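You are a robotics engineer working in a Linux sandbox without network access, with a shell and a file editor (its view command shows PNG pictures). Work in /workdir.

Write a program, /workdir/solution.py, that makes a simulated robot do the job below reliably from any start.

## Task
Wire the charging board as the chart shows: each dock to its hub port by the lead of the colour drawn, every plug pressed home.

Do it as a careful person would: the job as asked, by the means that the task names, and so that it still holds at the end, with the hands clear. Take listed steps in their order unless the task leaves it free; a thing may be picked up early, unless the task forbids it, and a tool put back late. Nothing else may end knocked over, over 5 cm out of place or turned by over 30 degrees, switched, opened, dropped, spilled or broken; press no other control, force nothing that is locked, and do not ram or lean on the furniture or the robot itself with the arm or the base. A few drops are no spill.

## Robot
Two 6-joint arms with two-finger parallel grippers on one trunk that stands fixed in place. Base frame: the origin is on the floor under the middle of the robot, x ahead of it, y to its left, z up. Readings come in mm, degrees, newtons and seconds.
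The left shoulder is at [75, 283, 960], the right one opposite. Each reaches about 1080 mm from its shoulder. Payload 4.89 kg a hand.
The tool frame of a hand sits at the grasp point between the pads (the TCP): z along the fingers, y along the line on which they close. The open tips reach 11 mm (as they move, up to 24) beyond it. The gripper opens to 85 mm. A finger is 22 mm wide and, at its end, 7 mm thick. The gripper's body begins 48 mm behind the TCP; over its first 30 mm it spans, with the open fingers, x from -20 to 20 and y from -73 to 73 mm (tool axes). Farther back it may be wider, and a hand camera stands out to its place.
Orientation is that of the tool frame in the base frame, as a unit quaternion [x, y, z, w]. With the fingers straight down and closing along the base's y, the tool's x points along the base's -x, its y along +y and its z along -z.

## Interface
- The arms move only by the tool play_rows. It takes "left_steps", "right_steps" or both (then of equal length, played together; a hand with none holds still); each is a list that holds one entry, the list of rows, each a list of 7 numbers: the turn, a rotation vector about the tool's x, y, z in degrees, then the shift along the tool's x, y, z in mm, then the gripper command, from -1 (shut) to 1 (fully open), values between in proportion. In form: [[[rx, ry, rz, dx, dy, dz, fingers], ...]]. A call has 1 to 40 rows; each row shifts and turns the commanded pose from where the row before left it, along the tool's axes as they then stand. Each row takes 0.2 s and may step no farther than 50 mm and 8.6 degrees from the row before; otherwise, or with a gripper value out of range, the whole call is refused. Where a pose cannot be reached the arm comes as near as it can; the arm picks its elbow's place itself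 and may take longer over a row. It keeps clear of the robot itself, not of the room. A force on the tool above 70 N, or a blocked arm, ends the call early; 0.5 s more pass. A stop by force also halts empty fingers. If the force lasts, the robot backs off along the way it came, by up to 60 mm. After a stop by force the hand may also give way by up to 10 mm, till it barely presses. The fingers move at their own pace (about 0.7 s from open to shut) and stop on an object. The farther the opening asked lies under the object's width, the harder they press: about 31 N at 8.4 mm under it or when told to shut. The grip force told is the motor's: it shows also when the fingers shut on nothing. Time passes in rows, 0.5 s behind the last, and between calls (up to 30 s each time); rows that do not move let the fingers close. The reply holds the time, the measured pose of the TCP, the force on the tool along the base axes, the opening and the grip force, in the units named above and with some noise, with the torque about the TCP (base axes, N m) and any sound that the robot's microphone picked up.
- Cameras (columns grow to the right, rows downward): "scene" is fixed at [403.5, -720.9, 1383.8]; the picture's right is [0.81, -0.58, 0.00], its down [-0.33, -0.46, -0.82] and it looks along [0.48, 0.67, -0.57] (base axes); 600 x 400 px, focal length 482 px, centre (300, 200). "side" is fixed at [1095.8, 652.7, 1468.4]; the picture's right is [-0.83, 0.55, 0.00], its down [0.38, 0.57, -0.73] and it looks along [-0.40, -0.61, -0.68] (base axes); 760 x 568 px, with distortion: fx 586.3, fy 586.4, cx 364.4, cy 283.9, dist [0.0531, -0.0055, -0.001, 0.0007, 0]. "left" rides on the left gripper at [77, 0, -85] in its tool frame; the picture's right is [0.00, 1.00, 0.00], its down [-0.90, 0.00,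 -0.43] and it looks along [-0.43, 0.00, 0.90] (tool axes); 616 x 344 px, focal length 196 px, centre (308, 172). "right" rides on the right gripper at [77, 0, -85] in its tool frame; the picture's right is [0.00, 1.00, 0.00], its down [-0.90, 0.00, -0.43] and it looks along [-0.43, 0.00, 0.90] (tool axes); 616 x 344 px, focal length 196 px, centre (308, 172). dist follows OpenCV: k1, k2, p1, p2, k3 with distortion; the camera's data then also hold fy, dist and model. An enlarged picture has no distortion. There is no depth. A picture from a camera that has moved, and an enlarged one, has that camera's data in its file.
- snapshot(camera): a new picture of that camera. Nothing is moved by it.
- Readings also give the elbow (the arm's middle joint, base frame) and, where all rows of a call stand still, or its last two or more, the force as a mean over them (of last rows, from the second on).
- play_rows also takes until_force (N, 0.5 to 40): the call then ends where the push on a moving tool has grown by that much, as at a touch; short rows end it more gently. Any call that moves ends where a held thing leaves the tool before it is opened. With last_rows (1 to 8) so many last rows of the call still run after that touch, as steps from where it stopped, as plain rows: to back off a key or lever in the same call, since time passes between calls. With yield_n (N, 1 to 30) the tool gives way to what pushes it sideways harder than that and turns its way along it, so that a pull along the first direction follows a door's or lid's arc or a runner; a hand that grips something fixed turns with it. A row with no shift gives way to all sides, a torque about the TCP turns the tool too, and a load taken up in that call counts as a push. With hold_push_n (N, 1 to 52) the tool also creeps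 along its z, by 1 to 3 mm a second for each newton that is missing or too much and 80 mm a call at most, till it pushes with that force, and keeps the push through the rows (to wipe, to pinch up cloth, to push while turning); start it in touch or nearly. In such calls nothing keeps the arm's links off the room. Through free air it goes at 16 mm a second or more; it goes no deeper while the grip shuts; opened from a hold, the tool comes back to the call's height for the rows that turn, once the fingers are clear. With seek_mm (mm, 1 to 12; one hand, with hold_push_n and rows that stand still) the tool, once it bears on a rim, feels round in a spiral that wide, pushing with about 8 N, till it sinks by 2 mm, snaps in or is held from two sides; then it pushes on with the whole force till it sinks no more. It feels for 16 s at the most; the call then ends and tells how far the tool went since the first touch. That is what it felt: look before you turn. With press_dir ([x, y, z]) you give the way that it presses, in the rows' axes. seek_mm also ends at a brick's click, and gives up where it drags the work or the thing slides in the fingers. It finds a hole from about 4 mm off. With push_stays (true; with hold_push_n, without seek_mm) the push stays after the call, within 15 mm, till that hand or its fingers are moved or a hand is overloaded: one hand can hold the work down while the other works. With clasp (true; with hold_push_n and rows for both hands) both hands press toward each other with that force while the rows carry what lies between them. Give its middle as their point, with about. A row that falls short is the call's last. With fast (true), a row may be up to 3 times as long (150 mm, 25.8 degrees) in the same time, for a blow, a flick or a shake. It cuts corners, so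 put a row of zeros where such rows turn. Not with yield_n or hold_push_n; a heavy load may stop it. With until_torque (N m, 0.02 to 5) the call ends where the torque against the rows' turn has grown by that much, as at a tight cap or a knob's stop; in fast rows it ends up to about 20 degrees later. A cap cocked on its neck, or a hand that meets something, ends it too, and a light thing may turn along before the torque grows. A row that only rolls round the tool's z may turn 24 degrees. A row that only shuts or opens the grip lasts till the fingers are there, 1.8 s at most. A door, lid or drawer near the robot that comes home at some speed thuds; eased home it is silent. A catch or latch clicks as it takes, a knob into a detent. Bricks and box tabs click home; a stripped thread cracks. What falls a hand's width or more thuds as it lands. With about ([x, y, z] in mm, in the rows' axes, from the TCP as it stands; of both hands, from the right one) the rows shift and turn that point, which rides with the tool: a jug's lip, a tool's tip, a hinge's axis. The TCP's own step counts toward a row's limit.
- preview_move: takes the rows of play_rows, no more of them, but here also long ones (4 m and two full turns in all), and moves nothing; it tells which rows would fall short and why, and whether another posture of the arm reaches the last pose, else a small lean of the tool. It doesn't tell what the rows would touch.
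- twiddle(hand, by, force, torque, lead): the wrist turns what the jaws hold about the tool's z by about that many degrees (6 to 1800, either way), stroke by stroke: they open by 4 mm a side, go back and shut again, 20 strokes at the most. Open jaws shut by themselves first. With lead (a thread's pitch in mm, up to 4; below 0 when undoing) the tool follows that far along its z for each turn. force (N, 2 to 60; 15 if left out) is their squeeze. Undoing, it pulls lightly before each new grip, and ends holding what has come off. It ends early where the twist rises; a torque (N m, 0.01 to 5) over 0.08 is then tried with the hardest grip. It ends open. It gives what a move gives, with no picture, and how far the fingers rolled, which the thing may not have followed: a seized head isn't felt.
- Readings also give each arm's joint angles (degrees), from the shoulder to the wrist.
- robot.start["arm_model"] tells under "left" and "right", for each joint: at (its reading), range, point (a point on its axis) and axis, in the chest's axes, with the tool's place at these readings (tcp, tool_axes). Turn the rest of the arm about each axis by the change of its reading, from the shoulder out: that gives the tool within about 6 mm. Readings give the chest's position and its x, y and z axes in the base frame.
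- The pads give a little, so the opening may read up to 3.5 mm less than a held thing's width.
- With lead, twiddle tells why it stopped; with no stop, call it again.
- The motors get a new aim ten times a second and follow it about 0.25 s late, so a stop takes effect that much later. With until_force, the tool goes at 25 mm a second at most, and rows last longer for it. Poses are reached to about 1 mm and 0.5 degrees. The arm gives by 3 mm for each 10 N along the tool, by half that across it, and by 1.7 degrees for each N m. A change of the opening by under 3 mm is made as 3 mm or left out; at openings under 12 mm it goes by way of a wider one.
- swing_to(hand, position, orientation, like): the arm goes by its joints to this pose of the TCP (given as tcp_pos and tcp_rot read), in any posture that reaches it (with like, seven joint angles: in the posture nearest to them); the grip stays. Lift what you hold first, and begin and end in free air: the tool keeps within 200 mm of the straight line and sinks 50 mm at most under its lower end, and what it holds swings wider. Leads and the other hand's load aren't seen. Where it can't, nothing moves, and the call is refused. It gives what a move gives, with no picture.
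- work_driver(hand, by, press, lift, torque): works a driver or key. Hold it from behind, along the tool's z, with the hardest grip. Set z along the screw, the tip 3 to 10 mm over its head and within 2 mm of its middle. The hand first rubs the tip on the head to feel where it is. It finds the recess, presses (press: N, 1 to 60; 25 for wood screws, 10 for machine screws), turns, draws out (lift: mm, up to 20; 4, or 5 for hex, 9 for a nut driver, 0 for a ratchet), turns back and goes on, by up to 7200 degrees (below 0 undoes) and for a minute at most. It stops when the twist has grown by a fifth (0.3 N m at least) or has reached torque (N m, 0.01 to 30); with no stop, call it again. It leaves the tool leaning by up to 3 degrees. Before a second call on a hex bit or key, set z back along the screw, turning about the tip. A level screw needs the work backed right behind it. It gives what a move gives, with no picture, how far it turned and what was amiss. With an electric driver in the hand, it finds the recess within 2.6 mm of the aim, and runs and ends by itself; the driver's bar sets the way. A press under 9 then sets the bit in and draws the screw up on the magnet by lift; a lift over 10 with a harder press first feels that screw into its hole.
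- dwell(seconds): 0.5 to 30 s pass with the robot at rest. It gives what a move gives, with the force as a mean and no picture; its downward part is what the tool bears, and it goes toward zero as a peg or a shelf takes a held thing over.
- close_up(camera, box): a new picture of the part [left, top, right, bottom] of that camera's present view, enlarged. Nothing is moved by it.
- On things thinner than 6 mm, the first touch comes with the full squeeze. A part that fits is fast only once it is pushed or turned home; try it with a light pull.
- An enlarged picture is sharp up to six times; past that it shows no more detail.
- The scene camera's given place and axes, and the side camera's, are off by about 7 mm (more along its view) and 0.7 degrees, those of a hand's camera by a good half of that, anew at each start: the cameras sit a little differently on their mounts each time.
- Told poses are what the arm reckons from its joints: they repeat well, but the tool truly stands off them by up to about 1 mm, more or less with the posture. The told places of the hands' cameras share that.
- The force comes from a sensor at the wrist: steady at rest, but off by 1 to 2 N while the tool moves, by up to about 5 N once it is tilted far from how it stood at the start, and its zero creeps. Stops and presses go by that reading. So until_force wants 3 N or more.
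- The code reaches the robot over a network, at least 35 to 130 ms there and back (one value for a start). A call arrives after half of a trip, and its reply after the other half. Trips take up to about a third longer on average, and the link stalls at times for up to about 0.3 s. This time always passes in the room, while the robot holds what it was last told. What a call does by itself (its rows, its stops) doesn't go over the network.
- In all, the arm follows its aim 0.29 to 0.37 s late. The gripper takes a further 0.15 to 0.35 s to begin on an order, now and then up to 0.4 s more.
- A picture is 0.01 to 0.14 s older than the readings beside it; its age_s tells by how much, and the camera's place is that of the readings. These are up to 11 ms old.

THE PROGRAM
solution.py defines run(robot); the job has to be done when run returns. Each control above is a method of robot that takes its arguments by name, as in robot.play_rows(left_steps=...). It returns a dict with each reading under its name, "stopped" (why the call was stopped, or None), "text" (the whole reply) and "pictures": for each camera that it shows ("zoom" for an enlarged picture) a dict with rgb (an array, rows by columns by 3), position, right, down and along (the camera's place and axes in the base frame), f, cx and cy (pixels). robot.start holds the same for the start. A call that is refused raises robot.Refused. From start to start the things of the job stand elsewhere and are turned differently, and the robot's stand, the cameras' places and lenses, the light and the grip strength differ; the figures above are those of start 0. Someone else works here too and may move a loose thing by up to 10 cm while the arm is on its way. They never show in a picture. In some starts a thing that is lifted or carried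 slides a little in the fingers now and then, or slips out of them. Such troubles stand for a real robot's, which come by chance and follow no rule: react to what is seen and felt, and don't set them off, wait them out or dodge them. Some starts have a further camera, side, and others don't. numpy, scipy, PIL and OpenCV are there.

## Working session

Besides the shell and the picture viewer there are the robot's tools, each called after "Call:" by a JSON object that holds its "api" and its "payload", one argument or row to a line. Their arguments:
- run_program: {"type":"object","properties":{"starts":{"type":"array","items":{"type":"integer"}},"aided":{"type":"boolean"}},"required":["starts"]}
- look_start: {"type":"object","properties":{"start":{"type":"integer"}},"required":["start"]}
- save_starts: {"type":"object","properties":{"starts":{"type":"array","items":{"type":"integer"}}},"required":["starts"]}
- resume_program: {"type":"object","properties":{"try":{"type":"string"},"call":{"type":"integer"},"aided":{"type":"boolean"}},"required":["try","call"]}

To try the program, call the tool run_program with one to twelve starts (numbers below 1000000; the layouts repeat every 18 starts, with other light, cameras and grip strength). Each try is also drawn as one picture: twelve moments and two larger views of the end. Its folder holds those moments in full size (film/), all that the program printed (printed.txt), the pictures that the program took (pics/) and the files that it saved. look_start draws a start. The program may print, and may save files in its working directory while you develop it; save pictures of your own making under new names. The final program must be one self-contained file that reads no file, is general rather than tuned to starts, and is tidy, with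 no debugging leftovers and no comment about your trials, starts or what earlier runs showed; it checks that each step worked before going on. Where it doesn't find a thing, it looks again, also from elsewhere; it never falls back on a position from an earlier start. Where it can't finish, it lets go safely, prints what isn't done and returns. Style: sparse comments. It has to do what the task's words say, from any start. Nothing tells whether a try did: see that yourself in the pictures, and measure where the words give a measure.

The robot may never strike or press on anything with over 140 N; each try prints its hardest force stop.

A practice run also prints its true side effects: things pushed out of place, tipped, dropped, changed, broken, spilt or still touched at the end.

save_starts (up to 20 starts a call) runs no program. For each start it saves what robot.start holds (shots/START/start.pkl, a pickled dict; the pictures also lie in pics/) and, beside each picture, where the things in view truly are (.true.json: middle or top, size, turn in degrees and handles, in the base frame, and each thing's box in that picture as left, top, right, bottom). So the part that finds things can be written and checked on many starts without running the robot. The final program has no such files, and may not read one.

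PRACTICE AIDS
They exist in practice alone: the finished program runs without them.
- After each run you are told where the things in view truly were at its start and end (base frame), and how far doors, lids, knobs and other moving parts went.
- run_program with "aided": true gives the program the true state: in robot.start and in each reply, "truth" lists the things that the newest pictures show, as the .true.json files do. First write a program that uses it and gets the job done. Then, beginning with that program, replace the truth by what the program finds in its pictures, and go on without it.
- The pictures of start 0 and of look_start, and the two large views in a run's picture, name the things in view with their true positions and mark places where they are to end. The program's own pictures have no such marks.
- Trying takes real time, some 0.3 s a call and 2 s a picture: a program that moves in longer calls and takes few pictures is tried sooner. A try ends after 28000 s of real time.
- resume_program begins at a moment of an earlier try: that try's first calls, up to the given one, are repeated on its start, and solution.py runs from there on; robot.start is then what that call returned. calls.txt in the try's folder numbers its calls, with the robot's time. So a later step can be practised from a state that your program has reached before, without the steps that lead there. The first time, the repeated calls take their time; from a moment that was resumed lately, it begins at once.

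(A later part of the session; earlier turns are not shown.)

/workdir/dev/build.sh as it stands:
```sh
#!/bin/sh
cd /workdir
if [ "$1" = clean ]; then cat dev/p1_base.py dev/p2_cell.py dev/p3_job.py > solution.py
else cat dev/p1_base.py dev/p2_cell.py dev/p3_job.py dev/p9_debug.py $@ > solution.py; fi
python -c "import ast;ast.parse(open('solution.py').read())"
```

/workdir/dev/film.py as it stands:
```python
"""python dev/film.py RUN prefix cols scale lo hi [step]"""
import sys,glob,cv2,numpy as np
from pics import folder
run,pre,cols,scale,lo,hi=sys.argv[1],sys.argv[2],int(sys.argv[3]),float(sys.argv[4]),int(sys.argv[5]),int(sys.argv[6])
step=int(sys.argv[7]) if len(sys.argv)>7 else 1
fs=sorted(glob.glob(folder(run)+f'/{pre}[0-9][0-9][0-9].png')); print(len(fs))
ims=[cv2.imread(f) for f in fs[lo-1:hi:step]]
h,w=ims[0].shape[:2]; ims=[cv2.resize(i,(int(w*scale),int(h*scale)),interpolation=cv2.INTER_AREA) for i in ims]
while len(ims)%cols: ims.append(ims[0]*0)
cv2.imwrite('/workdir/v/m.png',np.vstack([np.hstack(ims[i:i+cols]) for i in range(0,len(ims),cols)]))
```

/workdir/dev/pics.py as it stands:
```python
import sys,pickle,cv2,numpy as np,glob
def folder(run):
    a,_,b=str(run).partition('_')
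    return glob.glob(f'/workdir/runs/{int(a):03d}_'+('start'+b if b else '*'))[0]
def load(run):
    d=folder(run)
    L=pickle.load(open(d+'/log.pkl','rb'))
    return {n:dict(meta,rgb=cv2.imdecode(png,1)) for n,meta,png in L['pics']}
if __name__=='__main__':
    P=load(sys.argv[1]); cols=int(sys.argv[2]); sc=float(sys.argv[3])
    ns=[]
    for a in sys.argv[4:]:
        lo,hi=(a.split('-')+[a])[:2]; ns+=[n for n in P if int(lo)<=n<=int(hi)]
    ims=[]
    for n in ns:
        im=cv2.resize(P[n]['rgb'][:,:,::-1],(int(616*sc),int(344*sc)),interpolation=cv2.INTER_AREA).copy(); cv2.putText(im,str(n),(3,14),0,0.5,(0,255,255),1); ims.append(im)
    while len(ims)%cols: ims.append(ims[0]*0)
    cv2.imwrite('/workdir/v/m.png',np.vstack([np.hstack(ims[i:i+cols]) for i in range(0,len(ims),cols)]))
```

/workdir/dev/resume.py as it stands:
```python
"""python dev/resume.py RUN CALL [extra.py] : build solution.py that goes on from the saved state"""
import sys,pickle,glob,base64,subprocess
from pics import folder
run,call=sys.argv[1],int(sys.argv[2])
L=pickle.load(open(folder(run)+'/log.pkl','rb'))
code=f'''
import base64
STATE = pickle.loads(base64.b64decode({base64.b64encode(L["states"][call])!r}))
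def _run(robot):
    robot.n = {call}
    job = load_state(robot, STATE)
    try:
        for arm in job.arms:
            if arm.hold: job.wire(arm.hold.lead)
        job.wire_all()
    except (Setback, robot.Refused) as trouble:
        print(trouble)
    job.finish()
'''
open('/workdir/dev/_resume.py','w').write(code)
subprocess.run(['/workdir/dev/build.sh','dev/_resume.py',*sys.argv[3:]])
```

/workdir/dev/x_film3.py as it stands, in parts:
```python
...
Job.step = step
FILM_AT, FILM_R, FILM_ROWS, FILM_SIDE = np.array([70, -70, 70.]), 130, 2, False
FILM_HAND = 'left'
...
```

Call:
{"api": "resume_program", "payload": {
  "try": "032_start158",
  "call": 88
}}

```text
start 158: the program ran to its end; ended at 253 s after 27 calls; force stops 0; side effects: cb orange lead a is still touched; picture: runs/036_start158/film.png
truly, at the start (base frame, mm): red lead middle [517.0, -296.0, 742.0]; red plug middle [544.0, -203.0, 744.0], turned -29.0 degrees; red plug middle [581.0, -223.0, 744.0], turned -29.0 degrees; green lead middle [466.0, 479.0, 743.0]; green plug middle [480.0, 383.0, 745.0], turned -161.0 degrees; green plug middle [512.0, 392.0, 745.0], turned -163.0 degrees; blue lead middle [820.0, -256.0, 742.0]; blue plug middle [765.0, -176.0, 744.0], turned 22.0 degrees; blue plug middle [804.0, -160.0, 744.0], turned 22.0 degrees; orange lead middle [699.0, 497.0, 742.0]; orange plug middle [733.0, 406.0, 744.0], turned -147.0 degrees; orange plug middle [768.0, 428.0, 745.0], turned -147.0 degrees; purple lead middle [493.0, 419.0, 743.0]; purple plug middle [534.0, 332.0, 744.0], turned -148.0 degrees; purple plug middle [567.0, 355.0, 744.0], turned -143.0 degrees
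truly, at the end (base frame, mm): red lead middle [517.0, -296.0, 742.0]; red plug middle [544.0, -203.0, 744.0], turned -29.0 degrees; red plug middle [581.0, -223.0, 744.0], turned -29.0 degrees; green lead middle [466.0, 479.0, 743.0]; green plug middle [480.0, 383.0, 745.0], turned -161.0 degrees; green plug middle [512.0, 392.0, 745.0], turned -163.0 degrees; blue lead middle [697.0, 7.0, 837.0]; blue plug middle [614.0, 6.0, 796.0], turned 90.0 degrees; blue plug middle [715.0, 90.0, 796.0], turned -90.0 degrees; orange lead middle [625.0, 26.0, 901.0]; orange plug middle [551.0, -18.0, 912.0], turned 101.0 degrees; orange plug middle [715.0, 10.0, 796.0], turned 0.0 degrees; purple lead middle [493.0, 419.0, 743.0]; purple plug middle [534.0, 332.0, 744.0], turned -148.0 degrees; purple plug middle [567.0, 355.0, 744.0], turned -143.0 degrees
    lead.setbacks += not attempt(self.step, lead)
    if s.steps > FILM_STEPS: raise RuntimeError('film ends')
RuntimeError: film ends
[102 252s] END pics 3 cpu 1
```

```bash
cd /workdir; grep -a "stance\|push" runs/036_start158/log.txt | cut -c1-150; python dev/film.py 36_158 f 3 0.7 1 9; cp v/m.png v/m1.png; python dev/film.py 36_158 g 3 0.7 1 9
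```

```text
[89 224s]   stance right cost 22 yaw 90 watch [10. 50.  0.]
[95 242s]   push 11 True nudge [-0.46  0.43 -0.  ] tool [715.3   1.5 817.9] err [ 0.24 -1.63  0.  ] F [1.3, -0.2, -1.4] tip [-0.15  0.11 -5.02]
[96 244s]   push 22 True nudge 0 tool [715.    1.7 813.4] err [-0.06 -1.43  0.  ] F [-0.3, -0.1, 1.4] tip [-0.5   0.37 -9.5 ]
6
6
```

View /workdir/v/m1.png

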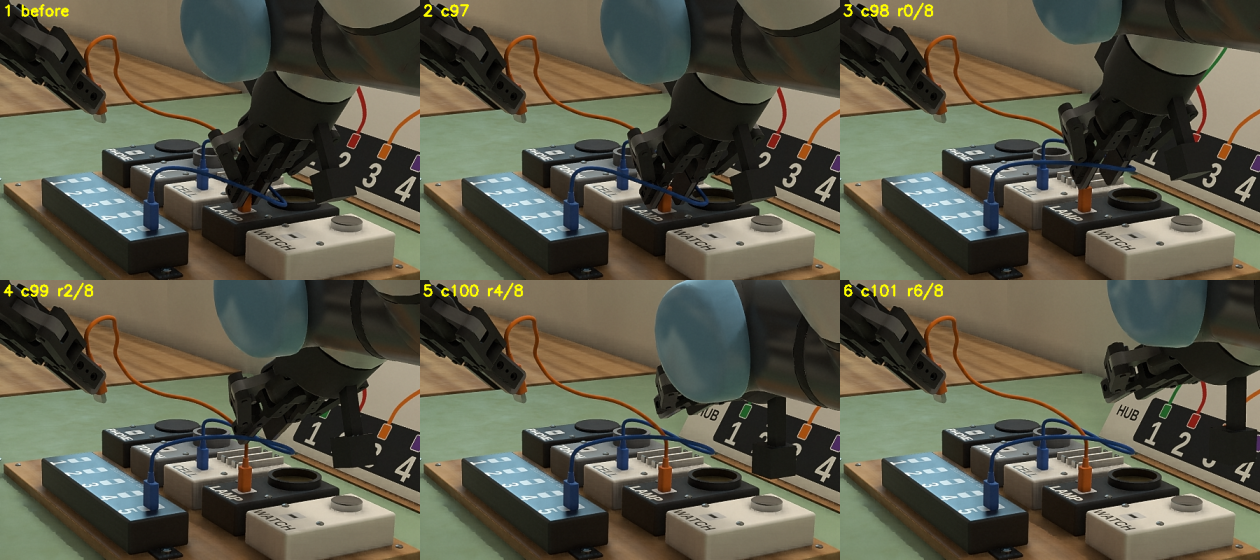

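```bash
cd /workdir; sed -i 's/np.array(\[70, -70, 70.\]), 130, 2, False/np.array([70, 120, 70.]), 130, 2, True/; s/FILM_HAND = .left./FILM_HAND = "right"/' dev/x_film3.py; python dev/resume.py 32_116 200 dev/x_film3.py; ls shots/116/pics 2>/dev/null; ls runs/032_start116/pics | head
```

```text
000_left.json
000_left.png
000_right.json
000_right.png
000_scene.json
000_scene.png
000_side.json
000_side.png
003_zoom.json
003_zoom.png
```

Call:
{"api": "resume_program", "payload": {
  "try": "032_start116",
  "call": 200
}}

```text
start 116: the program ran to its end; ended at 482 s after 27 calls; force stops 0; side effects: cb red lead a is still touched; picture: runs/037_start116/film.png
truly, at the start (base frame, mm): red lead middle [679.0, -324.0, 742.0]; red plug middle [659.0, -227.0, 744.0], turned 0.0 degrees; red plug middle [701.0, -231.0, 744.0], turned -1.0 degrees; green lead middle [612.0, 347.0, 742.0]; green plug middle [566.0, 260.0, 744.0], turned 164.0 degrees; green plug middle [606.0, 248.0, 745.0], turned 164.0 degrees; blue lead middle [757.0, -371.0, 742.0]; blue plug middle [762.0, -273.0, 744.0], turned -13.0 degrees; blue plug middle [797.0, -285.0, 744.0], turned -15.0 degrees; orange lead middle [816.0, 405.0, 743.0]; orange plug middle [843.0, 307.0, 744.0], turned -158.0 degrees; orange plug middle [860.0, 326.0, 745.0], turned -165.0 degrees; purple lead middle [769.0, 409.0, 743.0]; purple plug middle [719.0, 332.0, 744.0], turned 169.0 degrees; purple plug middle [763.0, 306.0, 744.0], turned 166.0 degrees
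truly, at the end (base frame, mm): red lead middle [667.0, 200.0, 883.0]; red plug middle [600.0, 228.0, 911.0], turned 80.0 degrees; red plug middle [765.0, 200.0, 796.0], turned 90.0 degrees; green lead middle [733.0, 174.0, 830.0]; green plug middle [665.0, 124.0, 796.0], turned 90.0 degrees; green plug middle [765.0, 120.0, 796.0], turned -90.0 degrees; blue lead middle [748.0, -44.0, 835.0]; blue plug middle [664.0, -44.0, 796.0], turned 90.0 degrees; blue plug middle [765.0, 40.0, 796.0], turned -89.0 degrees; orange lead middle [736.0, 27.0, 843.0]; orange plug middle [665.0, 40.0, 796.0], turned -90.0 degrees; orange plug middle [765.0, -40.0, 796.0], turned 90.0 degrees; purple lead middle [792.0, 428.0, 743.0]; purple plug middle [787.0, 531.0, 744.0], turned 169.0 degrees; purple plug middle [858.0, 504.0, 744.0], turned 155.0 degrees
    lead.setbacks += not attempt(self.step, lead)
    if s.steps > FILM_STEPS: raise RuntimeError('film ends')
RuntimeError: film ends
[214 481s] END pics 3 cpu 1
```

```bash
cd /workdir; dev/build.sh; python dev/t40.py 0 11 2>&1 | tail -5
```

```text
  blue    | hub     0 0110 w13 t -90 d   0 c  0 w[80 50] c  0 | dock    0 0110 w17 t -90 d   0 c  0 w[-80  50] c  0
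  green   | hub    22 0110 w11 t  90 d   0 c 20 w[-80  50] c  2 | dock   10 0110 w17 t  90 d -90 c 10 w[-10  50] c  0
  orange  | hub    53 0110 w11 t  90 d  90 c 22 w[10 50] c 18 | dock  110 0110 w17 t  90 d   0 c 85 w[80 50] c 31
  red     | hub    94 0110 w 8 t  -0 d -90 c 10 w[-10  50] c 63 | dock  124 0110 w17 t -90 d   0 c 40 w[-80  50] c 84
  purple  | hub   110 0110 w 8 t  -0 d  90 c 10 w[10 50] c 80 | dock  500 0110 w17 t  90 d   0 c 40 w[80 50] c100
```

Call:
{"api": "run_program", "payload": {
  "starts": [248,266,284,302,242,260,278,245,263,247,265,249]
}}

```text
start 248: the program ran to its end; ended at 850 s after 360 calls; force stops 0; side effects: none; picture: runs/038_start248/film.png
truly, at the start (base frame, mm): red lead middle [516.0, -296.0, 742.0]; red plug middle [544.0, -203.0, 744.0], turned -29.0 degrees; red plug middle [581.0, -223.0, 744.0], turned -29.0 degrees; green lead middle [466.0, 479.0, 743.0]; green plug middle [480.0, 383.0, 745.0], turned -161.0 degrees; green plug middle [512.0, 392.0, 745.0], turned -163.0 degrees; blue lead middle [820.0, -256.0, 742.0]; blue plug middle [765.0, -176.0, 744.0], turned 22.0 degrees; blue plug middle [804.0, -160.0, 744.0], turned 22.0 degrees; orange lead middle [699.0, 497.0, 742.0]; orange plug middle [733.0, 405.0, 744.0], turned -147.0 degrees; orange plug middle [768.0, 428.0, 745.0], turned -147.0 degrees; purple lead middle [493.0, 419.0, 743.0]; purple plug middle [534.0, 332.0, 744.0], turned -148.0 degrees; purple plug middle [567.0, 355.0, 744.0], turned -143.0 degrees
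truly, at the end (base frame, mm): red lead middle [641.0, 183.0, 807.0]; red plug middle [614.0, 132.0, 796.0], turned 90.0 degrees; red plug middle [714.0, 250.0, 796.0], turned 90.0 degrees; green lead middle [667.0, 183.0, 880.0]; green plug middle [614.0, 174.0, 796.0], turned -90.0 degrees; green plug middle [715.0, 171.0, 796.0], turned 1.0 degrees; blue lead middle [697.0, 7.0, 833.0]; blue plug middle [614.0, 6.0, 796.0], turned 90.0 degrees; blue plug middle [715.0, 90.0, 796.0], turned -91.0 degrees; orange lead middle [686.0, 84.0, 821.0]; orange plug middle [614.0, 90.0, 796.0], turned 91.0 degrees; orange plug middle [715.0, 10.0, 796.0], turned 1.0 degrees; purple lead middle [693.0, 13.0, 839.0]; purple plug middle [613.0, 48.0, 796.0], turned 90.0 degrees; purple plug middle [715.0, -70.0, 796.0], turned -90.0 degrees
[8 20s] !! setback the sockets don't show clearly
[26 64s] !! setback the sockets don't show clearly
[190 408s] !! setback the green plug needs a new grip
[190 408s] == unplug  green
[196 418s]    ~ heard: pop
[197 418s] == let_hang right green
[303 710s] == let_hang left purple
all leads are home
[360 850s] END pics 117 cpu 41

start 266: the program ran to its end; ended at 620 s after 265 calls; force stops 0; side effects: none; picture: runs/038_start266/film.png
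truly, at the start (base frame, mm): red lead middle [516.0, -296.0, 742.0]; red plug middle [544.0, -203.0, 744.0], turned -29.0 degrees; red plug middle [581.0, -223.0, 744.0], turned -29.0 degrees; green lead middle [466.0, 479.0, 743.0]; green plug middle [480.0, 383.0, 745.0], turned -161.0 degrees; green plug middle [512.0, 392.0, 745.0], turned -163.0 degrees; blue lead middle [820.0, -256.0, 742.0]; blue plug middle [765.0, -176.0, 744.0], turned 22.0 degrees; blue plug middle [804.0, -160.0, 744.0], turned 22.0 degrees; orange lead middle [699.0, 497.0, 742.0]; orange plug middle [733.0, 405.0, 744.0], turned -147.0 degrees; orange plug middle [768.0, 428.0, 745.0], turned -147.0 degrees; purple lead middle [493.0, 419.0, 743.0]; purple plug middle [534.0, 332.0, 744.0], turned -148.0 degrees; purple plug middle [567.0, 355.0, 744.0], turned -143.0 degrees
truly, at the end (base frame, mm): red lead middle [647.0, 179.0, 813.0]; red plug middle [614.0, 132.0, 796.0], turned 90.0 degrees; red plug middle [715.0, 250.0, 796.0], turned 90.0 degrees; green lead middle [669.0, 153.0, 880.0]; green plug middle [614.0, 174.0, 796.0], turned -90.0 degrees; green plug middle [715.0, 170.0, 796.0], turned 0.0 degrees; blue lead middle [683.0, 19.0, 817.0]; blue plug middle [614.0, 6.0, 796.0], turned -89.0 degrees; blue plug middle [715.0, 90.0, 797.0], turned 92.0 degrees; orange lead middle [687.0, 85.0, 825.0]; orange plug middle [614.0, 90.0, 796.0], turned 90.0 degrees; orange plug middle [715.0, 10.0, 796.0], turned 0.0 degrees; purple lead middle [672.0, -1.0, 830.0]; purple plug middle [614.0, 48.0, 796.0], turned -90.0 degrees; purple plug middle [715.0, -70.0, 796.0], turned 89.0 degrees
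all leads are home
[265 620s] END pics 86 cpu 30

start 284: the program ran to its end; ended at 1175 s after 547 calls; force stops 0; side effects: none; picture: runs/038_start284/film.png
truly, at the start (base frame, mm): red lead middle [516.0, -296.0, 742.0]; red plug middle [544.0, -203.0, 744.0], turned -29.0 degrees; red plug middle [581.0, -223.0, 744.0], turned -29.0 degrees; green lead middle [466.0, 479.0, 743.0]; green plug middle [480.0, 383.0, 745.0], turned -161.0 degrees; green plug middle [512.0, 392.0, 745.0], turned -163.0 degrees; blue lead middle [820.0, -256.0, 742.0]; blue plug middle [765.0, -176.0, 744.0], turned 22.0 degrees; blue plug middle [804.0, -160.0, 744.0], turned 22.0 degrees; orange lead middle [699.0, 497.0, 742.0]; orange plug middle [733.0, 405.0, 744.0], turned -147.0 degrees; orange plug middle [768.0, 428.0, 745.0], turned -147.0 degrees; purple lead middle [493.0, 419.0, 743.0]; purple plug middle [534.0, 332.0, 744.0], turned -148.0 degrees; purple plug middle [567.0, 355.0, 744.0], turned -143.0 degrees
truly, at the end (base frame, mm): red lead middle [682.0, 200.0, 831.0]; red plug middle [614.0, 132.0, 796.0], turned 91.0 degrees; red plug middle [715.0, 250.0, 796.0], turned 90.0 degrees; green lead middle [656.0, 208.0, 856.0]; green plug middle [614.0, 174.0, 796.0], turned -91.0 degrees; green plug middle [715.0, 170.0, 796.0], turned -1.0 degrees; blue lead middle [683.0, 21.0, 810.0]; blue plug middle [612.0, 6.0, 796.0], turned -90.0 degrees; blue plug middle [715.0, 90.0, 796.0], turned 90.0 degrees; orange lead middle [686.0, 84.0, 825.0]; orange plug middle [614.0, 90.0, 796.0], turned 90.0 degrees; orange plug middle [715.0, 10.0, 796.0], turned 0.0 degrees; purple lead middle [682.0, 8.0, 846.0]; purple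 plug middle [614.0, 48.0, 796.0], turned -91.0 degrees; purple plug middle [715.0, -70.0, 796.0], turned 89.0 degrees
[215 480s]    ~ heard: pop
[216 487s]    ~ heard: pop
[235 544s] == regrip left purple
[285 628s] !! setback the red plug is not where it was
[295 650s] !! setback the red plug is not where it was
[305 673s] !! setback the red plug is not where it was
[305 673s] == lay_down right red
[312 690s] == pinch_cord  red
[318 698s] == lay_down right red
[346 757s] !! setback the red plug is not where it was
[356 780s] !! setback the red plug is not where it was
[368 806s] !! setback the red plug is not where it was
[368 806s] == lay_down right red
[397 864s] !! setback the loose red plug hangs the wrong way round
[406 882s] !! setback the loose red plug hangs the wrong way round
[415 901s] !! setback the loose red plug hangs the wrong way round
[415 901s] == lay_down right red
[422 920s] == pinch_cord  red
[428 928s] == lay_down right red
[458 985s] !! setback the loose red plug hangs the wrong way round
[478 1018s] !! setback the fingers have closed to 0.0 mm, not on the red plug
[478 1018s] !! setback no free way for the arms
[491 1046s] == let_hang right red
[515 1129s] == regrip left red
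all leads are home
[547 1175s] END pics 177 cpu 57

start 302: the program ran to its end; ended at 647 s after 287 calls; force stops 0; side effects: none; picture: runs/038_start302/film.png
truly, at the start (base frame, mm): red lead middle [516.0, -296.0, 742.0]; red plug middle [544.0, -203.0, 744.0], turned -29.0 degrees; red plug middle [581.0, -223.0, 744.0], turned -29.0 degrees; green lead middle [466.0, 479.0, 743.0]; green plug middle [480.0, 383.0, 745.0], turned -161.0 degrees; green plug middle [512.0, 392.0, 745.0], turned -163.0 degrees; blue lead middle [820.0, -256.0, 742.0]; blue plug middle [765.0, -176.0, 744.0], turned 22.0 degrees; blue plug middle [804.0, -160.0, 744.0], turned 22.0 degrees; orange lead middle [699.0, 497.0, 742.0]; orange plug middle [733.0, 405.0, 744.0], turned -147.0 degrees; orange plug middle [768.0, 428.0, 745.0], turned -147.0 degrees; purple lead middle [493.0, 419.0, 743.0]; purple plug middle [534.0, 332.0, 744.0], turned -148.0 degrees; purple plug middle [567.0, 355.0, 744.0], turned -143.0 degrees
truly, at the end (base frame, mm): red lead middle [652.0, 179.0, 834.0]; red plug middle [614.0, 132.0, 796.0], turned 89.0 degrees; red plug middle [715.0, 250.0, 796.0], turned 90.0 degrees; green lead middle [672.0, 138.0, 871.0]; green plug middle [614.0, 174.0, 796.0], turned -91.0 degrees; green plug middle [715.0, 170.0, 796.0], turned 0.0 degrees; blue lead middle [683.0, 27.0, 814.0]; blue plug middle [614.0, 6.0, 796.0], turned -90.0 degrees; blue plug middle [715.0, 90.0, 796.0], turned 90.0 degrees; orange lead middle [685.0, 82.0, 827.0]; orange plug middle [614.0, 90.0, 796.0], turned 90.0 degrees; orange plug middle [714.0, 9.0, 798.0], turned 0.0 degrees; purple lead middle [689.0, 3.0, 841.0]; purple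 plug middle [614.0, 48.0, 796.0], turned 90.0 degrees; purple plug middle [715.0, -70.0, 796.0], turned 90.0 degrees
[218 494s] == pinch_cord  purple
[224 510s] == lay_down left purple
all leads are home
[287 647s] END pics 94 cpu 35

start 242: the program ran to its end; ended at 655 s after 275 calls; force stops 0; side effects: none; picture: runs/038_start242/film.png
truly, at the start (base frame, mm): red lead middle [679.0, -324.0, 742.0]; red plug middle [659.0, -227.0, 744.0], turned 0.0 degrees; red plug middle [701.0, -231.0, 744.0], turned -1.0 degrees; green lead middle [612.0, 347.0, 742.0]; green plug middle [566.0, 260.0, 744.0], turned 164.0 degrees; green plug middle [606.0, 248.0, 745.0], turned 164.0 degrees; blue lead middle [757.0, -371.0, 742.0]; blue plug middle [762.0, -273.0, 744.0], turned -13.0 degrees; blue plug middle [797.0, -285.0, 744.0], turned -15.0 degrees; orange lead middle [816.0, 405.0, 743.0]; orange plug middle [843.0, 307.0, 744.0], turned -158.0 degrees; orange plug middle [860.0, 326.0, 745.0], turned -165.0 degrees; purple lead middle [769.0, 409.0, 743.0]; purple plug middle [719.0, 332.0, 744.0], turned 169.0 degrees; purple plug middle [763.0, 306.0, 744.0], turned 166.0 degrees
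truly, at the end (base frame, mm): red lead middle [706.0, 129.0, 834.0]; red plug middle [664.0, 82.0, 796.0], turned 90.0 degrees; red plug middle [765.0, 200.0, 796.0], turned 89.0 degrees; green lead middle [731.0, 175.0, 828.0]; green plug middle [664.0, 124.0, 796.0], turned 90.0 degrees; green plug middle [765.0, 120.0, 796.0], turned -90.0 degrees; blue lead middle [748.0, -44.0, 830.0]; blue plug middle [664.0, -44.0, 796.0], turned 90.0 degrees; blue plug middle [765.0, 40.0, 796.0], turned -90.0 degrees; orange lead middle [736.0, 26.0, 846.0]; orange plug middle [665.0, 40.0, 796.0], turned -90.0 degrees; orange plug middle [765.0, -40.0, 796.0], turned 90.0 degrees; purple lead middle [706.0, -49.0, 835.0]; purple plug middle [664.0, -2.0, 796.0], turned 89.0 degrees; purple plug middle [765.0, -120.0, 797.0], turned 91.0 degrees
[79 168s] !! setback the fingers have met something
[111 248s] == regrip left orange
all leads are home
[275 654s] END pics 88 cpu 32

start 260: the program ran to its end; ended at 1020 s after 498 calls; force stops 0; side effects: none; picture: runs/038_start260/film.png
truly, at the start (base frame, mm): red lead middle [679.0, -324.0, 742.0]; red plug middle [659.0, -227.0, 744.0], turned 0.0 degrees; red plug middle [701.0, -231.0, 744.0], turned -1.0 degrees; green lead middle [612.0, 347.0, 742.0]; green plug middle [566.0, 260.0, 744.0], turned 164.0 degrees; green plug middle [606.0, 248.0, 745.0], turned 164.0 degrees; blue lead middle [757.0, -371.0, 742.0]; blue plug middle [762.0, -273.0, 744.0], turned -13.0 degrees; blue plug middle [797.0, -285.0, 744.0], turned -15.0 degrees; orange lead middle [816.0, 405.0, 743.0]; orange plug middle [843.0, 307.0, 744.0], turned -158.0 degrees; orange plug middle [860.0,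 326.0, 745.0], turned -165.0 degrees; purple lead middle [769.0, 409.0, 743.0]; purple plug middle [719.0, 332.0, 744.0], turned 169.0 degrees; purple plug middle [763.0, 306.0, 744.0], turned 166.0 degrees
truly, at the end (base frame, mm): red lead middle [705.0, 129.0, 834.0]; red plug middle [664.0, 82.0, 796.0], turned 90.0 degrees; red plug middle [765.0, 200.0, 797.0], turned 90.0 degrees; green lead middle [732.0, 174.0, 829.0]; green plug middle [664.0, 124.0, 796.0], turned 90.0 degrees; green plug middle [765.0, 120.0, 796.0], turned -90.0 degrees; blue lead middle [747.0, -44.0, 832.0]; blue plug middle [664.0, -44.0, 796.0], turned 90.0 degrees; blue plug middle [765.0, 40.0, 796.0], turned -90.0 degrees; orange lead middle [735.0, 26.0, 845.0]; orange plug middle [664.0, 40.0, 796.0], turned -90.0 degrees; orange plug middle [765.0, -40.0, 796.0], turned 90.0 degrees; purple lead middle [702.0, 581.0, 743.0]; purple plug middle [745.0, 673.0, 744.0], turned 146.0 degrees; purple plug middle [770.0, 644.0, 744.0], turned 147.0 degrees
[79 171s] !! setback the fingers have met something
[236 532s] !! setback the purple lead is not in sight
[256 568s] !! setback the purple lead is not in sight
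[276 604s] !! setback the purple lead is not in sight
[296 641s] !! setback the purple lead is not in sight
[316 677s] !! setback the purple lead is not in sight
[336 715s] !! setback the purple lead is not in sight
[356 752s] !! setback the purple lead is not in sight
[376 788s] !! setback the purple lead is not in sight
[396 828s] !! setback the purple lead is not in sight
[416 867s] !! setback the purple lead is not in sight
[436 903s] !! setback the purple lead is not in sight
[456 942s] !! setback the purple lead is not in sight
[476 979s] !! setback the purple lead is not in sight
[496 1016s] !! setback the purple lead is not in sight
  File "solution.py", line 1704, in _setback
    if LOG['n'] == MAXSET + 1: raise RuntimeError('too many setbacks')
RuntimeError: too many setbacks
giving up: too many setbacks
not done: the purple lead (hub plug loose, dock plug loose)
[498 1020s] END pics 211 cpu 44

start 278: the program ran to its end; ended at 1003 s after 498 calls; force stops 0; side effects: none; picture: runs/038_start278/film.png
truly, at the start (base frame, mm): red lead middle [679.0, -324.0, 742.0]; red plug middle [659.0, -227.0, 744.0], turned 0.0 degrees; red plug middle [701.0, -231.0, 744.0], turned -1.0 degrees; green lead middle [612.0, 347.0, 742.0]; green plug middle [566.0, 260.0, 744.0], turned 164.0 degrees; green plug middle [606.0, 248.0, 745.0], turned 164.0 degrees; blue lead middle [757.0, -371.0, 742.0]; blue plug middle [762.0, -273.0, 744.0], turned -13.0 degrees; blue plug middle [797.0, -285.0, 744.0], turned -15.0 degrees; orange lead middle [816.0, 405.0, 743.0]; orange plug middle [843.0, 307.0, 744.0], turned -158.0 degrees; orange plug middle [860.0, 326.0, 745.0], turned -165.0 degrees; purple lead middle [769.0, 409.0,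 743.0]; purple plug middle [719.0, 332.0, 744.0], turned 169.0 degrees; purple plug middle [763.0, 306.0, 744.0], turned 166.0 degrees
truly, at the end (base frame, mm): red lead middle [715.0, 133.0, 808.0]; red plug middle [664.0, 82.0, 796.0], turned 92.0 degrees; red plug middle [765.0, 200.0, 796.0], turned 90.0 degrees; green lead middle [731.0, 174.0, 831.0]; green plug middle [664.0, 124.0, 796.0], turned 90.0 degrees; green plug middle [765.0, 120.0, 796.0], turned -90.0 degrees; blue lead middle [748.0, -43.0, 832.0]; blue plug middle [664.0, -44.0, 796.0], turned 90.0 degrees; blue plug middle [765.0, 40.0, 796.0], turned -90.0 degrees; orange lead middle [735.0, 26.0, 846.0]; orange plug middle [664.0, 40.0, 796.0], turned -90.0 degrees; orange plug middle [765.0, -40.0, 796.0], turned 90.0 degrees; purple lead middle [767.0, 638.0, 743.0]; purple plug middle [795.0, 724.0, 744.0], turned 146.0 degrees; purple plug middle [825.0, 720.0, 744.0], turned 155.0 degrees
[79 167s] !! setback the fingers have met something
[236 528s] !! setback the purple lead is not in sight
[256 562s] !! setback the purple lead is not in sight
[276 598s] !! setback the purple lead is not in sight
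[296 634s] !! setback the purple lead is not in sight
[316 671s] !! setback the purple lead is not in sight
[336 708s] !! setback the purple lead is not in sight
[356 745s] !! setback the purple lead is not in sight
[376 780s] !! setback the purple lead is not in sight
[396 819s] !! setback the purple lead is not in sight
[416 855s] !! setback the purple lead is not in sight
[436 891s] !! setback the purple lead is not in sight
[456 929s] !! setback the purple lead is not in sight
[476 964s] !! setback the purple lead is not in sight
[496 1000s] !! setback the purple lead is not in sight
  File "solution.py", line 1704, in _setback
    if LOG['n'] == MAXSET + 1: raise RuntimeError('too many setbacks')
RuntimeError: too many setbacks
giving up: too many setbacks
not done: the purple lead (hub plug loose, dock plug loose)
[498 1003s] END pics 211 cpu 44

start 245: the program ran to its end; ended at 667 s after 295 calls; force stops 0; side effects: none; picture: runs/038_start245/film.png
truly, at the start (base frame, mm): red lead middle [647.0, -482.0, 742.0]; red plug middle [596.0, -399.0, 744.0], turned 19.0 degrees; red plug middle [636.0, -385.0, 744.0], turned 19.0 degrees; green lead middle [657.0, 276.0, 743.0]; green plug middle [620.0, 186.0, 744.0], turned 170.0 degrees; green plug middle [661.0, 177.0, 745.0], turned 172.0 degrees; blue lead middle [779.0, -461.0, 742.0]; blue plug middle [784.0, -364.0, 744.0], turned -16.0 degrees; blue plug middle [825.0, -376.0, 744.0], turned -16.0 degrees; orange lead middle [953.0, 151.0, 742.0]; orange plug middle [935.0, 55.0, 744.0], turned -178.0 degrees; orange plug middle [977.0, 56.0, 745.0], turned -178.0 degrees; purple lead middle [711.0, 302.0, 743.0]; purple plug middle [728.0, 210.0, 744.0], turned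 -157.0 degrees; purple plug middle [767.0, 220.0, 744.0], turned -156.0 degrees
truly, at the end (base frame, mm): red lead middle [749.0, -16.0, 828.0]; red plug middle [714.0, -68.0, 796.0], turned 90.0 degrees; red plug middle [815.0, 50.0, 796.0], turned 90.0 degrees; green lead middle [765.0, -22.0, 882.0]; green plug middle [714.0, -26.0, 796.0], turned -90.0 degrees; green plug middle [815.0, -30.0, 796.0], turned 0.0 degrees; blue lead middle [797.0, -193.0, 834.0]; blue plug middle [714.0, -194.0, 796.0], turned 90.0 degrees; blue plug middle [815.0, -110.0, 796.0], turned -90.0 degrees; orange lead middle [783.0, -124.0, 845.0]; orange plug middle [713.0, -110.0, 796.0], turned -91.0 degrees; orange plug middle [815.0, -190.0, 796.0], turned 90.0 degrees; purple lead middle [748.0, -206.0, 824.0]; purple plug middle [714.0, -152.0, 796.0], turned 89.0 degrees; purple plug middle [815.0, -270.0, 796.0], turned 90.0 degrees
[227 517s] == pinch_cord  purple
[235 534s] !! setback the fingers have missed the purple cord
all leads are home
[295 667s] END pics 99 cpu 31

start 263: the program ran to its end; ended at 784 s after 371 calls; force stops 0; side effects: none; picture: runs/038_start263/film.png
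truly, at the start (base frame, mm): red lead middle [647.0, -482.0, 742.0]; red plug middle [596.0, -399.0, 744.0], turned 19.0 degrees; red plug middle [636.0, -385.0, 744.0], turned 19.0 degrees; green lead middle [657.0, 276.0, 743.0]; green plug middle [620.0, 186.0, 744.0], turned 170.0 degrees; green plug middle [661.0, 177.0, 745.0], turned 172.0 degrees; blue lead middle [779.0, -461.0, 742.0]; blue plug middle [784.0, -364.0, 744.0], turned -16.0 degrees; blue plug middle [825.0, -376.0, 744.0], turned -16.0 degrees; orange lead middle [953.0, 151.0, 742.0]; orange plug middle [935.0, 55.0, 744.0], turned -178.0 degrees; orange plug middle [977.0, 56.0, 745.0], turned -178.0 degrees; purple lead middle [711.0, 302.0, 743.0]; purple plug middle [728.0, 210.0, 744.0], turned -157.0 degrees; purple plug middle [767.0, 220.0, 744.0], turned -156.0 degrees
truly, at the end (base frame, mm): red lead middle [783.0, -32.0, 827.0]; red plug middle [713.0, -68.0, 796.0], turned -90.0 degrees; red plug middle [815.0, 50.0, 796.0], turned 90.0 degrees; green lead middle [763.0, -8.0, 826.0]; green plug middle [714.0, -26.0, 796.0], turned -89.0 degrees; green plug middle [815.0, -30.0, 796.0], turned 90.0 degrees; blue lead middle [798.0, -193.0, 835.0]; blue plug middle [714.0, -194.0, 796.0], turned 90.0 degrees; blue plug middle [815.0, -110.0, 796.0], turned -90.0 degrees; orange lead middle [785.0, -123.0, 839.0]; orange plug middle [714.0, -110.0, 796.0], turned -91.0 degrees; orange plug middle [815.0, -190.0, 796.0], turned 90.0 degrees; purple lead middle [801.0, -176.0, 839.0]; purple plug middle [714.0, -152.0, 796.0], turned 90.0 degrees; purple plug middle [815.0, -270.0, 796.0], turned -90.0 degrees
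[223 528s] !! setback the fingers have met something
[234 543s] !! setback the fingers have met something
[236 545s] == pinch_cord  green
[244 556s] !! setback the fingers have missed the green cord
[255 571s] !! setback the fingers have met something
[262 578s] !! setback the green plug is not where it was
[264 581s] == pinch_cord  green
[272 592s] !! setback the fingers have missed the green cord
[289 617s] !! setback the fingers have met something
[306 643s] !! setback the fingers have met something
[308 646s] == pinch_cord  green
[314 655s] == lay_down left green
all leads are home
[371 784s] END pics 122 cpu 42

start 247: the program ran to its end; ended at 624 s after 267 calls; force stops 0; side effects: none; picture: runs/038_start247/film.png
truly, at the start (base frame, mm): red lead middle [601.0, -284.0, 742.0]; red plug middle [555.0, -199.0, 744.0], turned 16.0 degrees; red plug middle [595.0, -187.0, 744.0], turned 16.0 degrees; green lead middle [599.0, 447.0, 742.0]; green plug middle [605.0, 349.0, 744.0], turned -164.0 degrees; green plug middle [646.0, 360.0, 746.0], turned -164.0 degrees; blue lead middle [694.0, -294.0, 742.0]; blue plug middle [687.0, -197.0, 744.0], turned -9.0 degrees; blue plug middle [729.0, -204.0, 744.0], turned -9.0 degrees; orange lead middle [832.0, 437.0, 742.0]; orange plug middle [781.0, 353.0, 744.0], turned 161.0 degrees; orange plug middle [821.0, 340.0, 745.0], turned 161.0 degrees; purple lead middle [656.0, 338.0, 743.0]; purple plug middle [605.0, 267.0, 744.0], turned -147.0 degrees; purple plug middle [640.0, 290.0, 744.0], turned -147.0 degrees
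truly, at the end (base frame, mm): red lead middle [720.0, 128.0, 812.0]; red plug middle [664.0, 82.0, 796.0], turned 90.0 degrees; red plug middle [765.0, 200.0, 796.0], turned 90.0 degrees; green lead middle [717.0, 74.0, 853.0]; green plug middle [663.0, 124.0, 798.0], turned -90.0 degrees; green plug middle [765.0, 120.0, 796.0], turned 0.0 degrees; blue lead middle [747.0, -43.0, 834.0]; blue plug middle [664.0, -44.0, 796.0], turned 90.0 degrees; blue plug middle [765.0, 40.0, 796.0], turned -90.0 degrees; orange lead middle [738.0, 34.0, 821.0]; orange plug middle [665.0, 40.0, 796.0], turned 90.0 degrees; orange plug middle [765.0, -41.0, 796.0], turned 0.0 degrees; purple lead middle [735.0, -49.0, 848.0]; purple plug middle [664.0, -2.0, 796.0], turned 90.0 degrees; purple plug middle [765.0, -120.0, 796.0], turned -89.0 degrees
[138 305s] !! setback the green plug is not where it was
all leads are home
[267 623s] END pics 87 cpu 31

start 265: the program ran to its end; ended at 631 s after 268 calls; force stops 0; side effects: none; picture: runs/038_start265/film.png
truly, at the start (base frame, mm): red lead middle [601.0, -284.0, 742.0]; red plug middle [555.0, -199.0, 744.0], turned 16.0 degrees; red plug middle [595.0, -187.0, 744.0], turned 16.0 degrees; green lead middle [599.0, 447.0, 742.0]; green plug middle [605.0, 349.0, 744.0], turned -164.0 degrees; green plug middle [646.0, 360.0, 746.0], turned -164.0 degrees; blue lead middle [694.0, -294.0, 742.0]; blue plug middle [687.0, -197.0, 744.0], turned -9.0 degrees; blue plug middle [729.0, -204.0, 744.0], turned -9.0 degrees; orange lead middle [832.0, 437.0, 742.0]; orange plug middle [781.0, 353.0, 744.0], turned 161.0 degrees; orange plug middle [821.0, 340.0, 745.0], turned 161.0 degrees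; purple lead middle [656.0, 338.0, 743.0]; purple plug middle [605.0, 267.0, 744.0], turned -147.0 degrees; purple plug middle [640.0, 290.0, 744.0], turned -147.0 degrees
truly, at the end (base frame, mm): red lead middle [700.0, 131.0, 826.0]; red plug middle [664.0, 82.0, 796.0], turned 90.0 degrees; red plug middle [765.0, 200.0, 796.0], turned 90.0 degrees; green lead middle [717.0, 119.0, 882.0]; green plug middle [664.0, 124.0, 796.0], turned -90.0 degrees; green plug middle [765.0, 121.0, 796.0], turned 2.0 degrees; blue lead middle [746.0, -44.0, 833.0]; blue plug middle [664.0, -44.0, 796.0], turned 90.0 degrees; blue plug middle [765.0, 40.0, 796.0], turned -90.0 degrees; orange lead middle [737.0, 34.0, 821.0]; orange plug middle [664.0, 40.0, 796.0], turned 90.0 degrees; orange plug middle [765.0, -41.0, 796.0], turned 0.0 degrees; purple lead middle [735.0, -49.0, 848.0]; purple plug middle [664.0, -2.0, 796.0], turned 90.0 degrees; purple plug middle [765.0, -120.0, 796.0], turned -90.0 degrees
all leads are home
[268 630s] END pics 86 cpu 30

start 249: the program ran to its end; ended at 615 s after 265 calls; force stops 0; side effects: none; picture: runs/038_start249/film.png
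truly, at the start (base frame, mm): red lead middle [617.0, -270.0, 742.0]; red plug middle [557.0, -193.0, 744.0], turned 26.0 degrees; red plug middle [595.0, -175.0, 744.0], turned 26.0 degrees; green lead middle [515.0, 293.0, 742.0]; green plug middle [551.0, 202.0, 744.0], turned -146.0 degrees; green plug middle [586.0, 225.0, 745.0], turned -146.0 degrees; blue lead middle [648.0, -352.0, 743.0]; blue plug middle [673.0, -258.0, 745.0], turned -29.0 degrees; blue plug middle [710.0, -279.0, 744.0], turned -24.0 degrees; orange lead middle [928.0, 256.0, 742.0]; orange plug middle [889.0, 166.0, 744.0], turned 169.0 degrees; orange plug middle [930.0, 158.0, 745.0], turned 169.0 degrees; purple lead middle [698.0, 402.0, 742.0]; purple plug middle [696.0, 304.0, 744.0], turned -169.0 degrees; purple plug middle [737.0, 313.0, 744.0], turned -169.0 degrees
truly, at the end (base frame, mm): red lead middle [700.0, 81.0, 827.0]; red plug middle [664.0, 32.0, 796.0], turned 90.0 degrees; red plug middle [765.0, 150.0, 796.0], turned 90.0 degrees; green lead middle [717.0, 75.0, 881.0]; green plug middle [665.0, 74.0, 796.0], turned -91.0 degrees; green plug middle [765.0, 70.0, 796.0], turned 0.0 degrees; blue lead middle [749.0, -93.0, 831.0]; blue plug middle [664.0, -94.0, 796.0], turned 90.0 degrees; blue plug middle [765.0, -10.0, 796.0], turned -91.0 degrees; orange lead middle [735.0, -24.0, 844.0]; orange plug middle [664.0, -10.0, 796.0], turned -91.0 degrees; orange plug middle [765.0, -90.0, 796.0], turned 91.0 degrees; purple lead middle [707.0, -99.0, 834.0]; purple plug middle [664.0, -52.0, 796.0], turned 90.0 degrees; purple plug middle [765.0, -170.0, 796.0], turned 90.0 degrees
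[44 95s] !! setback the blue plug is not where it was
all leads are home
[265 615s] END pics 86 cpu 30
```

```bash
cd /workdir; for r in 302 247 266 242 284; do echo "## $r"; awk '/== inspect/{f=1} f' runs/038_start$r/log.txt | grep -a "fit 1\|proud" | paste - - | sed 's/  */ /g' | cut -c1-170 | tail -11; done
```

```text
## 302
[279 636s] fit 1 red 13 moved [-0.28 0.41 -0.1 0. -0.48 -0.42] score 0.79 cov 1.00	[279 636s] proud red [101. 160. 0.] [0.28 0.42]
[279 636s] fit 1 green 11 moved [ 0.09 -0.49 -0.09 0.77 -0.38 0.1 ] score 0.61 cov 0.91	[279 636s] proud green [101. 80. 0.] [-0.09 0.1 ]
[281 638s] fit 1 red 17 moved [-0.7 0.33 -0.08 0.2 -0.37 -0.17] score 0.90 cov 1.00	[281 638s] proud red [ 0. 42. 0.] [0.7 0.17]
[281 638s] fit 1 green 17 moved [-0.75 0.45 -0.28 -0.28 -1.3 -0.41] score 0.87 cov 1.00	[281 638s] proud green [ 0. 84. 0.] [0.75 0.42]
[281 638s] fit 1 orange 17 moved [-0.96 0.54 -0.13 0.47 -0.61 -0.42] score 0.82 cov 1.00	[281 638s] proud orange [0. 0. 0.] [0.96 0.42]
[281 638s] fit 1 purple 17 moved [-0.7 0.57 -0.19 0.26 -0.96 -0.59] score 0.84 cov 1.00	[281 638s] proud purple [ 0. -42. 0.] [0.7 0.59]
[283 641s] fit 1 blue 17 moved [ 0.34 0.35 -0.16 -0.05 -0.8 -0.3 ] score 0.90 cov 1.00	[283 641s] proud blue [ 0. -84. 0.] [-0.34 0.3 ]
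[285 643s] fit 1 orange 11 moved [-1.39 0.58 -0.07 0.74 -0.34 -2.99] score 0.56 cov 0.99	[285 643s] proud orange [101. -80. 0.] [1.41 2.99]
[285 643s] fit 1 blue 13 moved [ 0.55 0.27 -0.01 -0.12 -0.02 -0.43] score 0.59 cov 0.87	[285 643s] proud blue [101. 0. 0.] [-0.55 0.43]
[285 643s] fit 1 purple 13 moved [ 0.84 0.21 -0.02 -0.04 -0.13 -0.32] score 0.71 cov 1.00	[285 643s] proud purple [ 101. -160. 0.] [-0.84 0.32]
## 247
[259 612s] fit 1 red 13 moved [ 0. -0.27 -0.15 -0.28 -0.81 0.18] score 0.85 cov 1.00	[259 612s] proud red [101. 160. 0.] [-0. 0.18]
[259 612s] fit 1 green 11 moved [ 0.36 -0.54 -0.08 0.6 -0.36 0.31] score 0.63 cov 0.99	[259 612s] proud green [101. 80. 0.] [-0.36 0.31]
[261 615s] fit 1 red 17 moved [ 0.09 0.01 -0.15 -0.25 -0.73 0.23] score 0.92 cov 1.00	[261 615s] proud red [ 0. 42. 0.] [-0.09 0.23]
[261 615s] fit 1 green 17 moved [-0.56 0.04 0.05 -0.13 0.22 -0.79] score 0.96 cov 1.00	[261 615s] proud green [ 0. 84. 0.] [0.56 0.79]
[261 615s] fit 1 orange 17 moved [-0.46 0.24 -0.19 0.57 -0.92 0.29] score 0.84 cov 1.00	[261 615s] proud orange [0. 0. 0.] [0.47 0.3 ]
[261 615s] fit 1 purple 17 moved [-0. 0.29 -0.23 0.35 -1.12 -0.38] score 0.88 cov 1.00	[261 615s] proud purple [ 0. -42. 0.] [0.01 0.38]
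[263 618s] fit 1 blue 17 moved [-0.26 -1.09 -0.1 0.75 -0.49 0.84] score 0.86 cov 1.00	[263 618s] proud blue [ 0. -84. 0.] [0.26 0.84]
[265 620s] fit 1 orange 11 moved [-0.2 0.01 -0.09 0.79 -0.43 -1.73] score 0.54 cov 0.95	[265 620s] proud orange [101. -80. 0.] [0.21 1.73]
[265 620s] fit 1 blue 13 moved [-0.04 0.09 0.01 0.1 0.09 0.05] score 0.52 cov 0.95	[265 620s] proud blue [101. 0. 0.] [0.04 0.05]
[265 620s] fit 1 purple 13 moved [ 0.06 -0.46 -0.06 -0.02 -0.24 0.68] score 0.74 cov 1.00	[265 620s] proud purple [ 101. -160. 0.] [-0.06 0.68]
## 266
[253 603s] fit 1 red 17 moved [ 0.28 -0.64 0.07 0.32 0.32 0.9 ] score 0.79 cov 1.00	[253 603s] proud red [ 0. 42. 0.] [-0.28 0.9 ]
[253 603s] fit 1 green 17 moved [-0.42 -0.26 -0.01 -0.19 -0.05 -0.16] score 0.70 cov 1.00	[253 603s] proud green [ 0. 84. 0.] [0.42 0.16]
[253 603s] fit 1 orange 17 moved [ 0.14 -0.25 -0.07 -0.02 -0.35 0.35] score 0.81 cov 1.00	[253 603s] proud orange [0. 0. 0.] [-0.14 0.35]
[253 603s] fit 1 purple 17 moved [ 0.35 -0.26 -0.15 0.06 -0.69 -1.2 ] score 0.89 cov 1.00	[253 603s] proud purple [ 0. -42. 0.] [-0.35 1.2 ]
[255 606s] fit 1 blue 17 moved [-0.27 -0.89 -0.22 0.71 -1.05 0.97] score 0.84 cov 1.00	[255 606s] proud blue [ 0. -84. 0.] [0.28 0.97]
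[257 608s] fit 1 orange 11 moved [ 0.3 -0.19 -0.09 -0.61 -0.42 2.06] score 0.36 cov 0.76	[257 608s] proud orange [101. -80. 0.] [-0.29 2.06]
[257 608s] fit 1 blue 13 moved [ 0.05 0.36 -0.03 -0.07 -0.14 -0.88] score 0.34 cov 0.84	[257 608s] proud blue [101. 0. 0.] None
[257 608s] fit 1 purple 13 moved [ 0.18 -0.27 -0.18 0.21 -0.94 1.03] score 0.76 cov 1.00	[257 608s] proud purple [ 101. -160. 0.] [-0.18 1.03]
[259 612s] fit 1 blue 13 moved [-0.05 0.55 -0.21 -0.21 -1.02 -1.72] score 0.50 cov 0.69	[259 612s] proud blue [101. 0. 0.] None
[261 615s] fit 1 blue 13 moved [-0.05 0.37 -0.02 0.11 -0.14 -1.46] score 0.49 cov 0.54	[261 615s] proud blue [101. 0. 0.] None
[263 617s] fit 1 blue 13 moved [-0.28 0.49 -0.02 -0.12 -0.1 -1.54] score 0.37 cov 0.52	[263 617s] proud blue [101. 0. 0.] None
## 242
[267 644s] fit 1 red 13 moved [ 0.8 0.5 -0.15 -0.13 -0.77 -1.19] score 0.60 cov 0.90	[267 644s] proud red [101. 160. 0.] [-0.8 1.19]
[267 644s] fit 1 green 11 moved [ 0.68 -0.04 -0.02 0.37 -0.08 -0.72] score 0.65 cov 1.00	[267 644s] proud green [101. 80. 0.] [-0.68 0.72]
[269 646s] fit 1 red 17 moved [ 0.22 0.19 -0.17 -0.33 -0.83 0.01] score 0.89 cov 1.00	[269 646s] proud red [ 0. 42. 0.] [-0.22 0.01]
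[269 646s] fit 1 green 17 moved [ 0.08 0.43 -0.25 -0.3 -1.18 -0.24] score 0.87 cov 1.00	[269 646s] proud green [ 0. 84. 0.] [-0.07 0.24]
[269 646s] fit 1 orange 17 moved [-0.48 0.29 -0.27 0.72 -1.32 -0.27] score 0.70 cov 1.00	[269 646s] proud orange [0. 0. 0.] [0.49 0.26]
[269 646s] fit 1 purple 17 moved [ 0.35 0.93 -0.15 0.14 -0.77 -1.32] score 0.85 cov 1.00	[269 646s] proud purple [ 0. -42. 0.] [-0.34 1.32]
[271 649s] fit 1 blue 17 moved [ 0.26 -0.62 -0.15 -0.22 -0.73 0.48] score 0.88 cov 1.00	[271 649s] proud blue [ 0. -84. 0.] [-0.26 0.47]
[273 651s] fit 1 orange 11 moved [ 0.19 0.1 -0.11 0.14 -0.55 -0.31] score 0.86 cov 1.00	[273 651s] proud orange [101. -80. 0.] [-0.19 0.31]
[273 651s] fit 1 blue 13 moved [ 0.41 0.08 -0.04 0.07 -0.2 0.05] score 0.72 cov 1.00	[273 651s] proud blue [101. 0. 0.] [-0.41 0.05]
[273 651s] fit 1 purple 13 moved [ 0.4 0.32 0. -0.14 -0.01 -1.16] score 0.75 cov 1.00	[273 651s] proud purple [ 101. -160. 0.] [-0.4 1.16]
## 284
[535 1159s] fit 1 red 17 moved [-0.18 0.7 -0.07 -0.18 -0.3 -0.02] score 0.93 cov 1.00	[535 1159s] proud red [ 0. 42. 0.] [0.18 0.02]
[535 1159s] fit 1 green 17 moved [-0.5 0.71 -0.18 -0.36 -0.81 -0.49] score 0.83 cov 1.00	[535 1159s] proud green [ 0. 84. 0.] [0.5 0.49]
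[535 1159s] fit 1 orange 17 moved [-0.22 0.98 0.02 0.07 0.06 -0.76] score 0.71 cov 0.98	[535 1159s] proud orange [0. 0. 0.] [0.22 0.76]
[535 1159s] fit 1 purple 17 moved [-0.2 0.53 -0.09 0.21 -0.48 -0.75] score 0.88 cov 1.00	[535 1159s] proud purple [ 0. -42. 0.] [0.2 0.75]
[537 1162s] fit 1 blue 17 moved [-0.21 -0.08 0.15 0.27 0.73 0.57] score 0.83 cov 1.00	[537 1162s] proud blue [ 0. -84. 0.] [0.21 0.57]
[539 1164s] fit 1 orange 11 moved [-0.53 0.11 -0.02 -0.72 -0.11 1.01] score 0.66 cov 0.96	[539 1164s] proud orange [101. -80. 0.] [0.54 1.01]
[539 1164s] fit 1 blue 13 moved [ 0.6 -0.11 0.06 0.11 0.34 0.64] score 0.61 cov 0.44	[539 1164s] proud blue [101. 0. 0.] None
[539 1164s] fit 1 purple 13 moved [ 0.96 0.1 -0.08 0.29 -0.45 0. ] score 0.78 cov 1.00	[539 1164s] proud purple [ 101. -160. 0.] [-0.95 0. ]
[541 1168s] fit 1 blue 13 moved [-0.11 -0.16 0.04 0.16 0.19 0.72] score 0.54 cov 0.43	[541 1168s] proud blue [101. 0. 0.] None
[543 1171s] fit 1 blue 13 moved [ 0.01 -0. 0.02 0.1 0.1 -0.22] score 0.50 cov 0.31	[543 1171s] proud blue [101. 0. 0.] None
[545 1173s] fit 1 blue 13 moved [-0.32 0.2 -0.03 0.03 -0.15 -0.55] score 0.37 cov 0.28	[545 1173s] proud blue [101. 0. 0.] None
```

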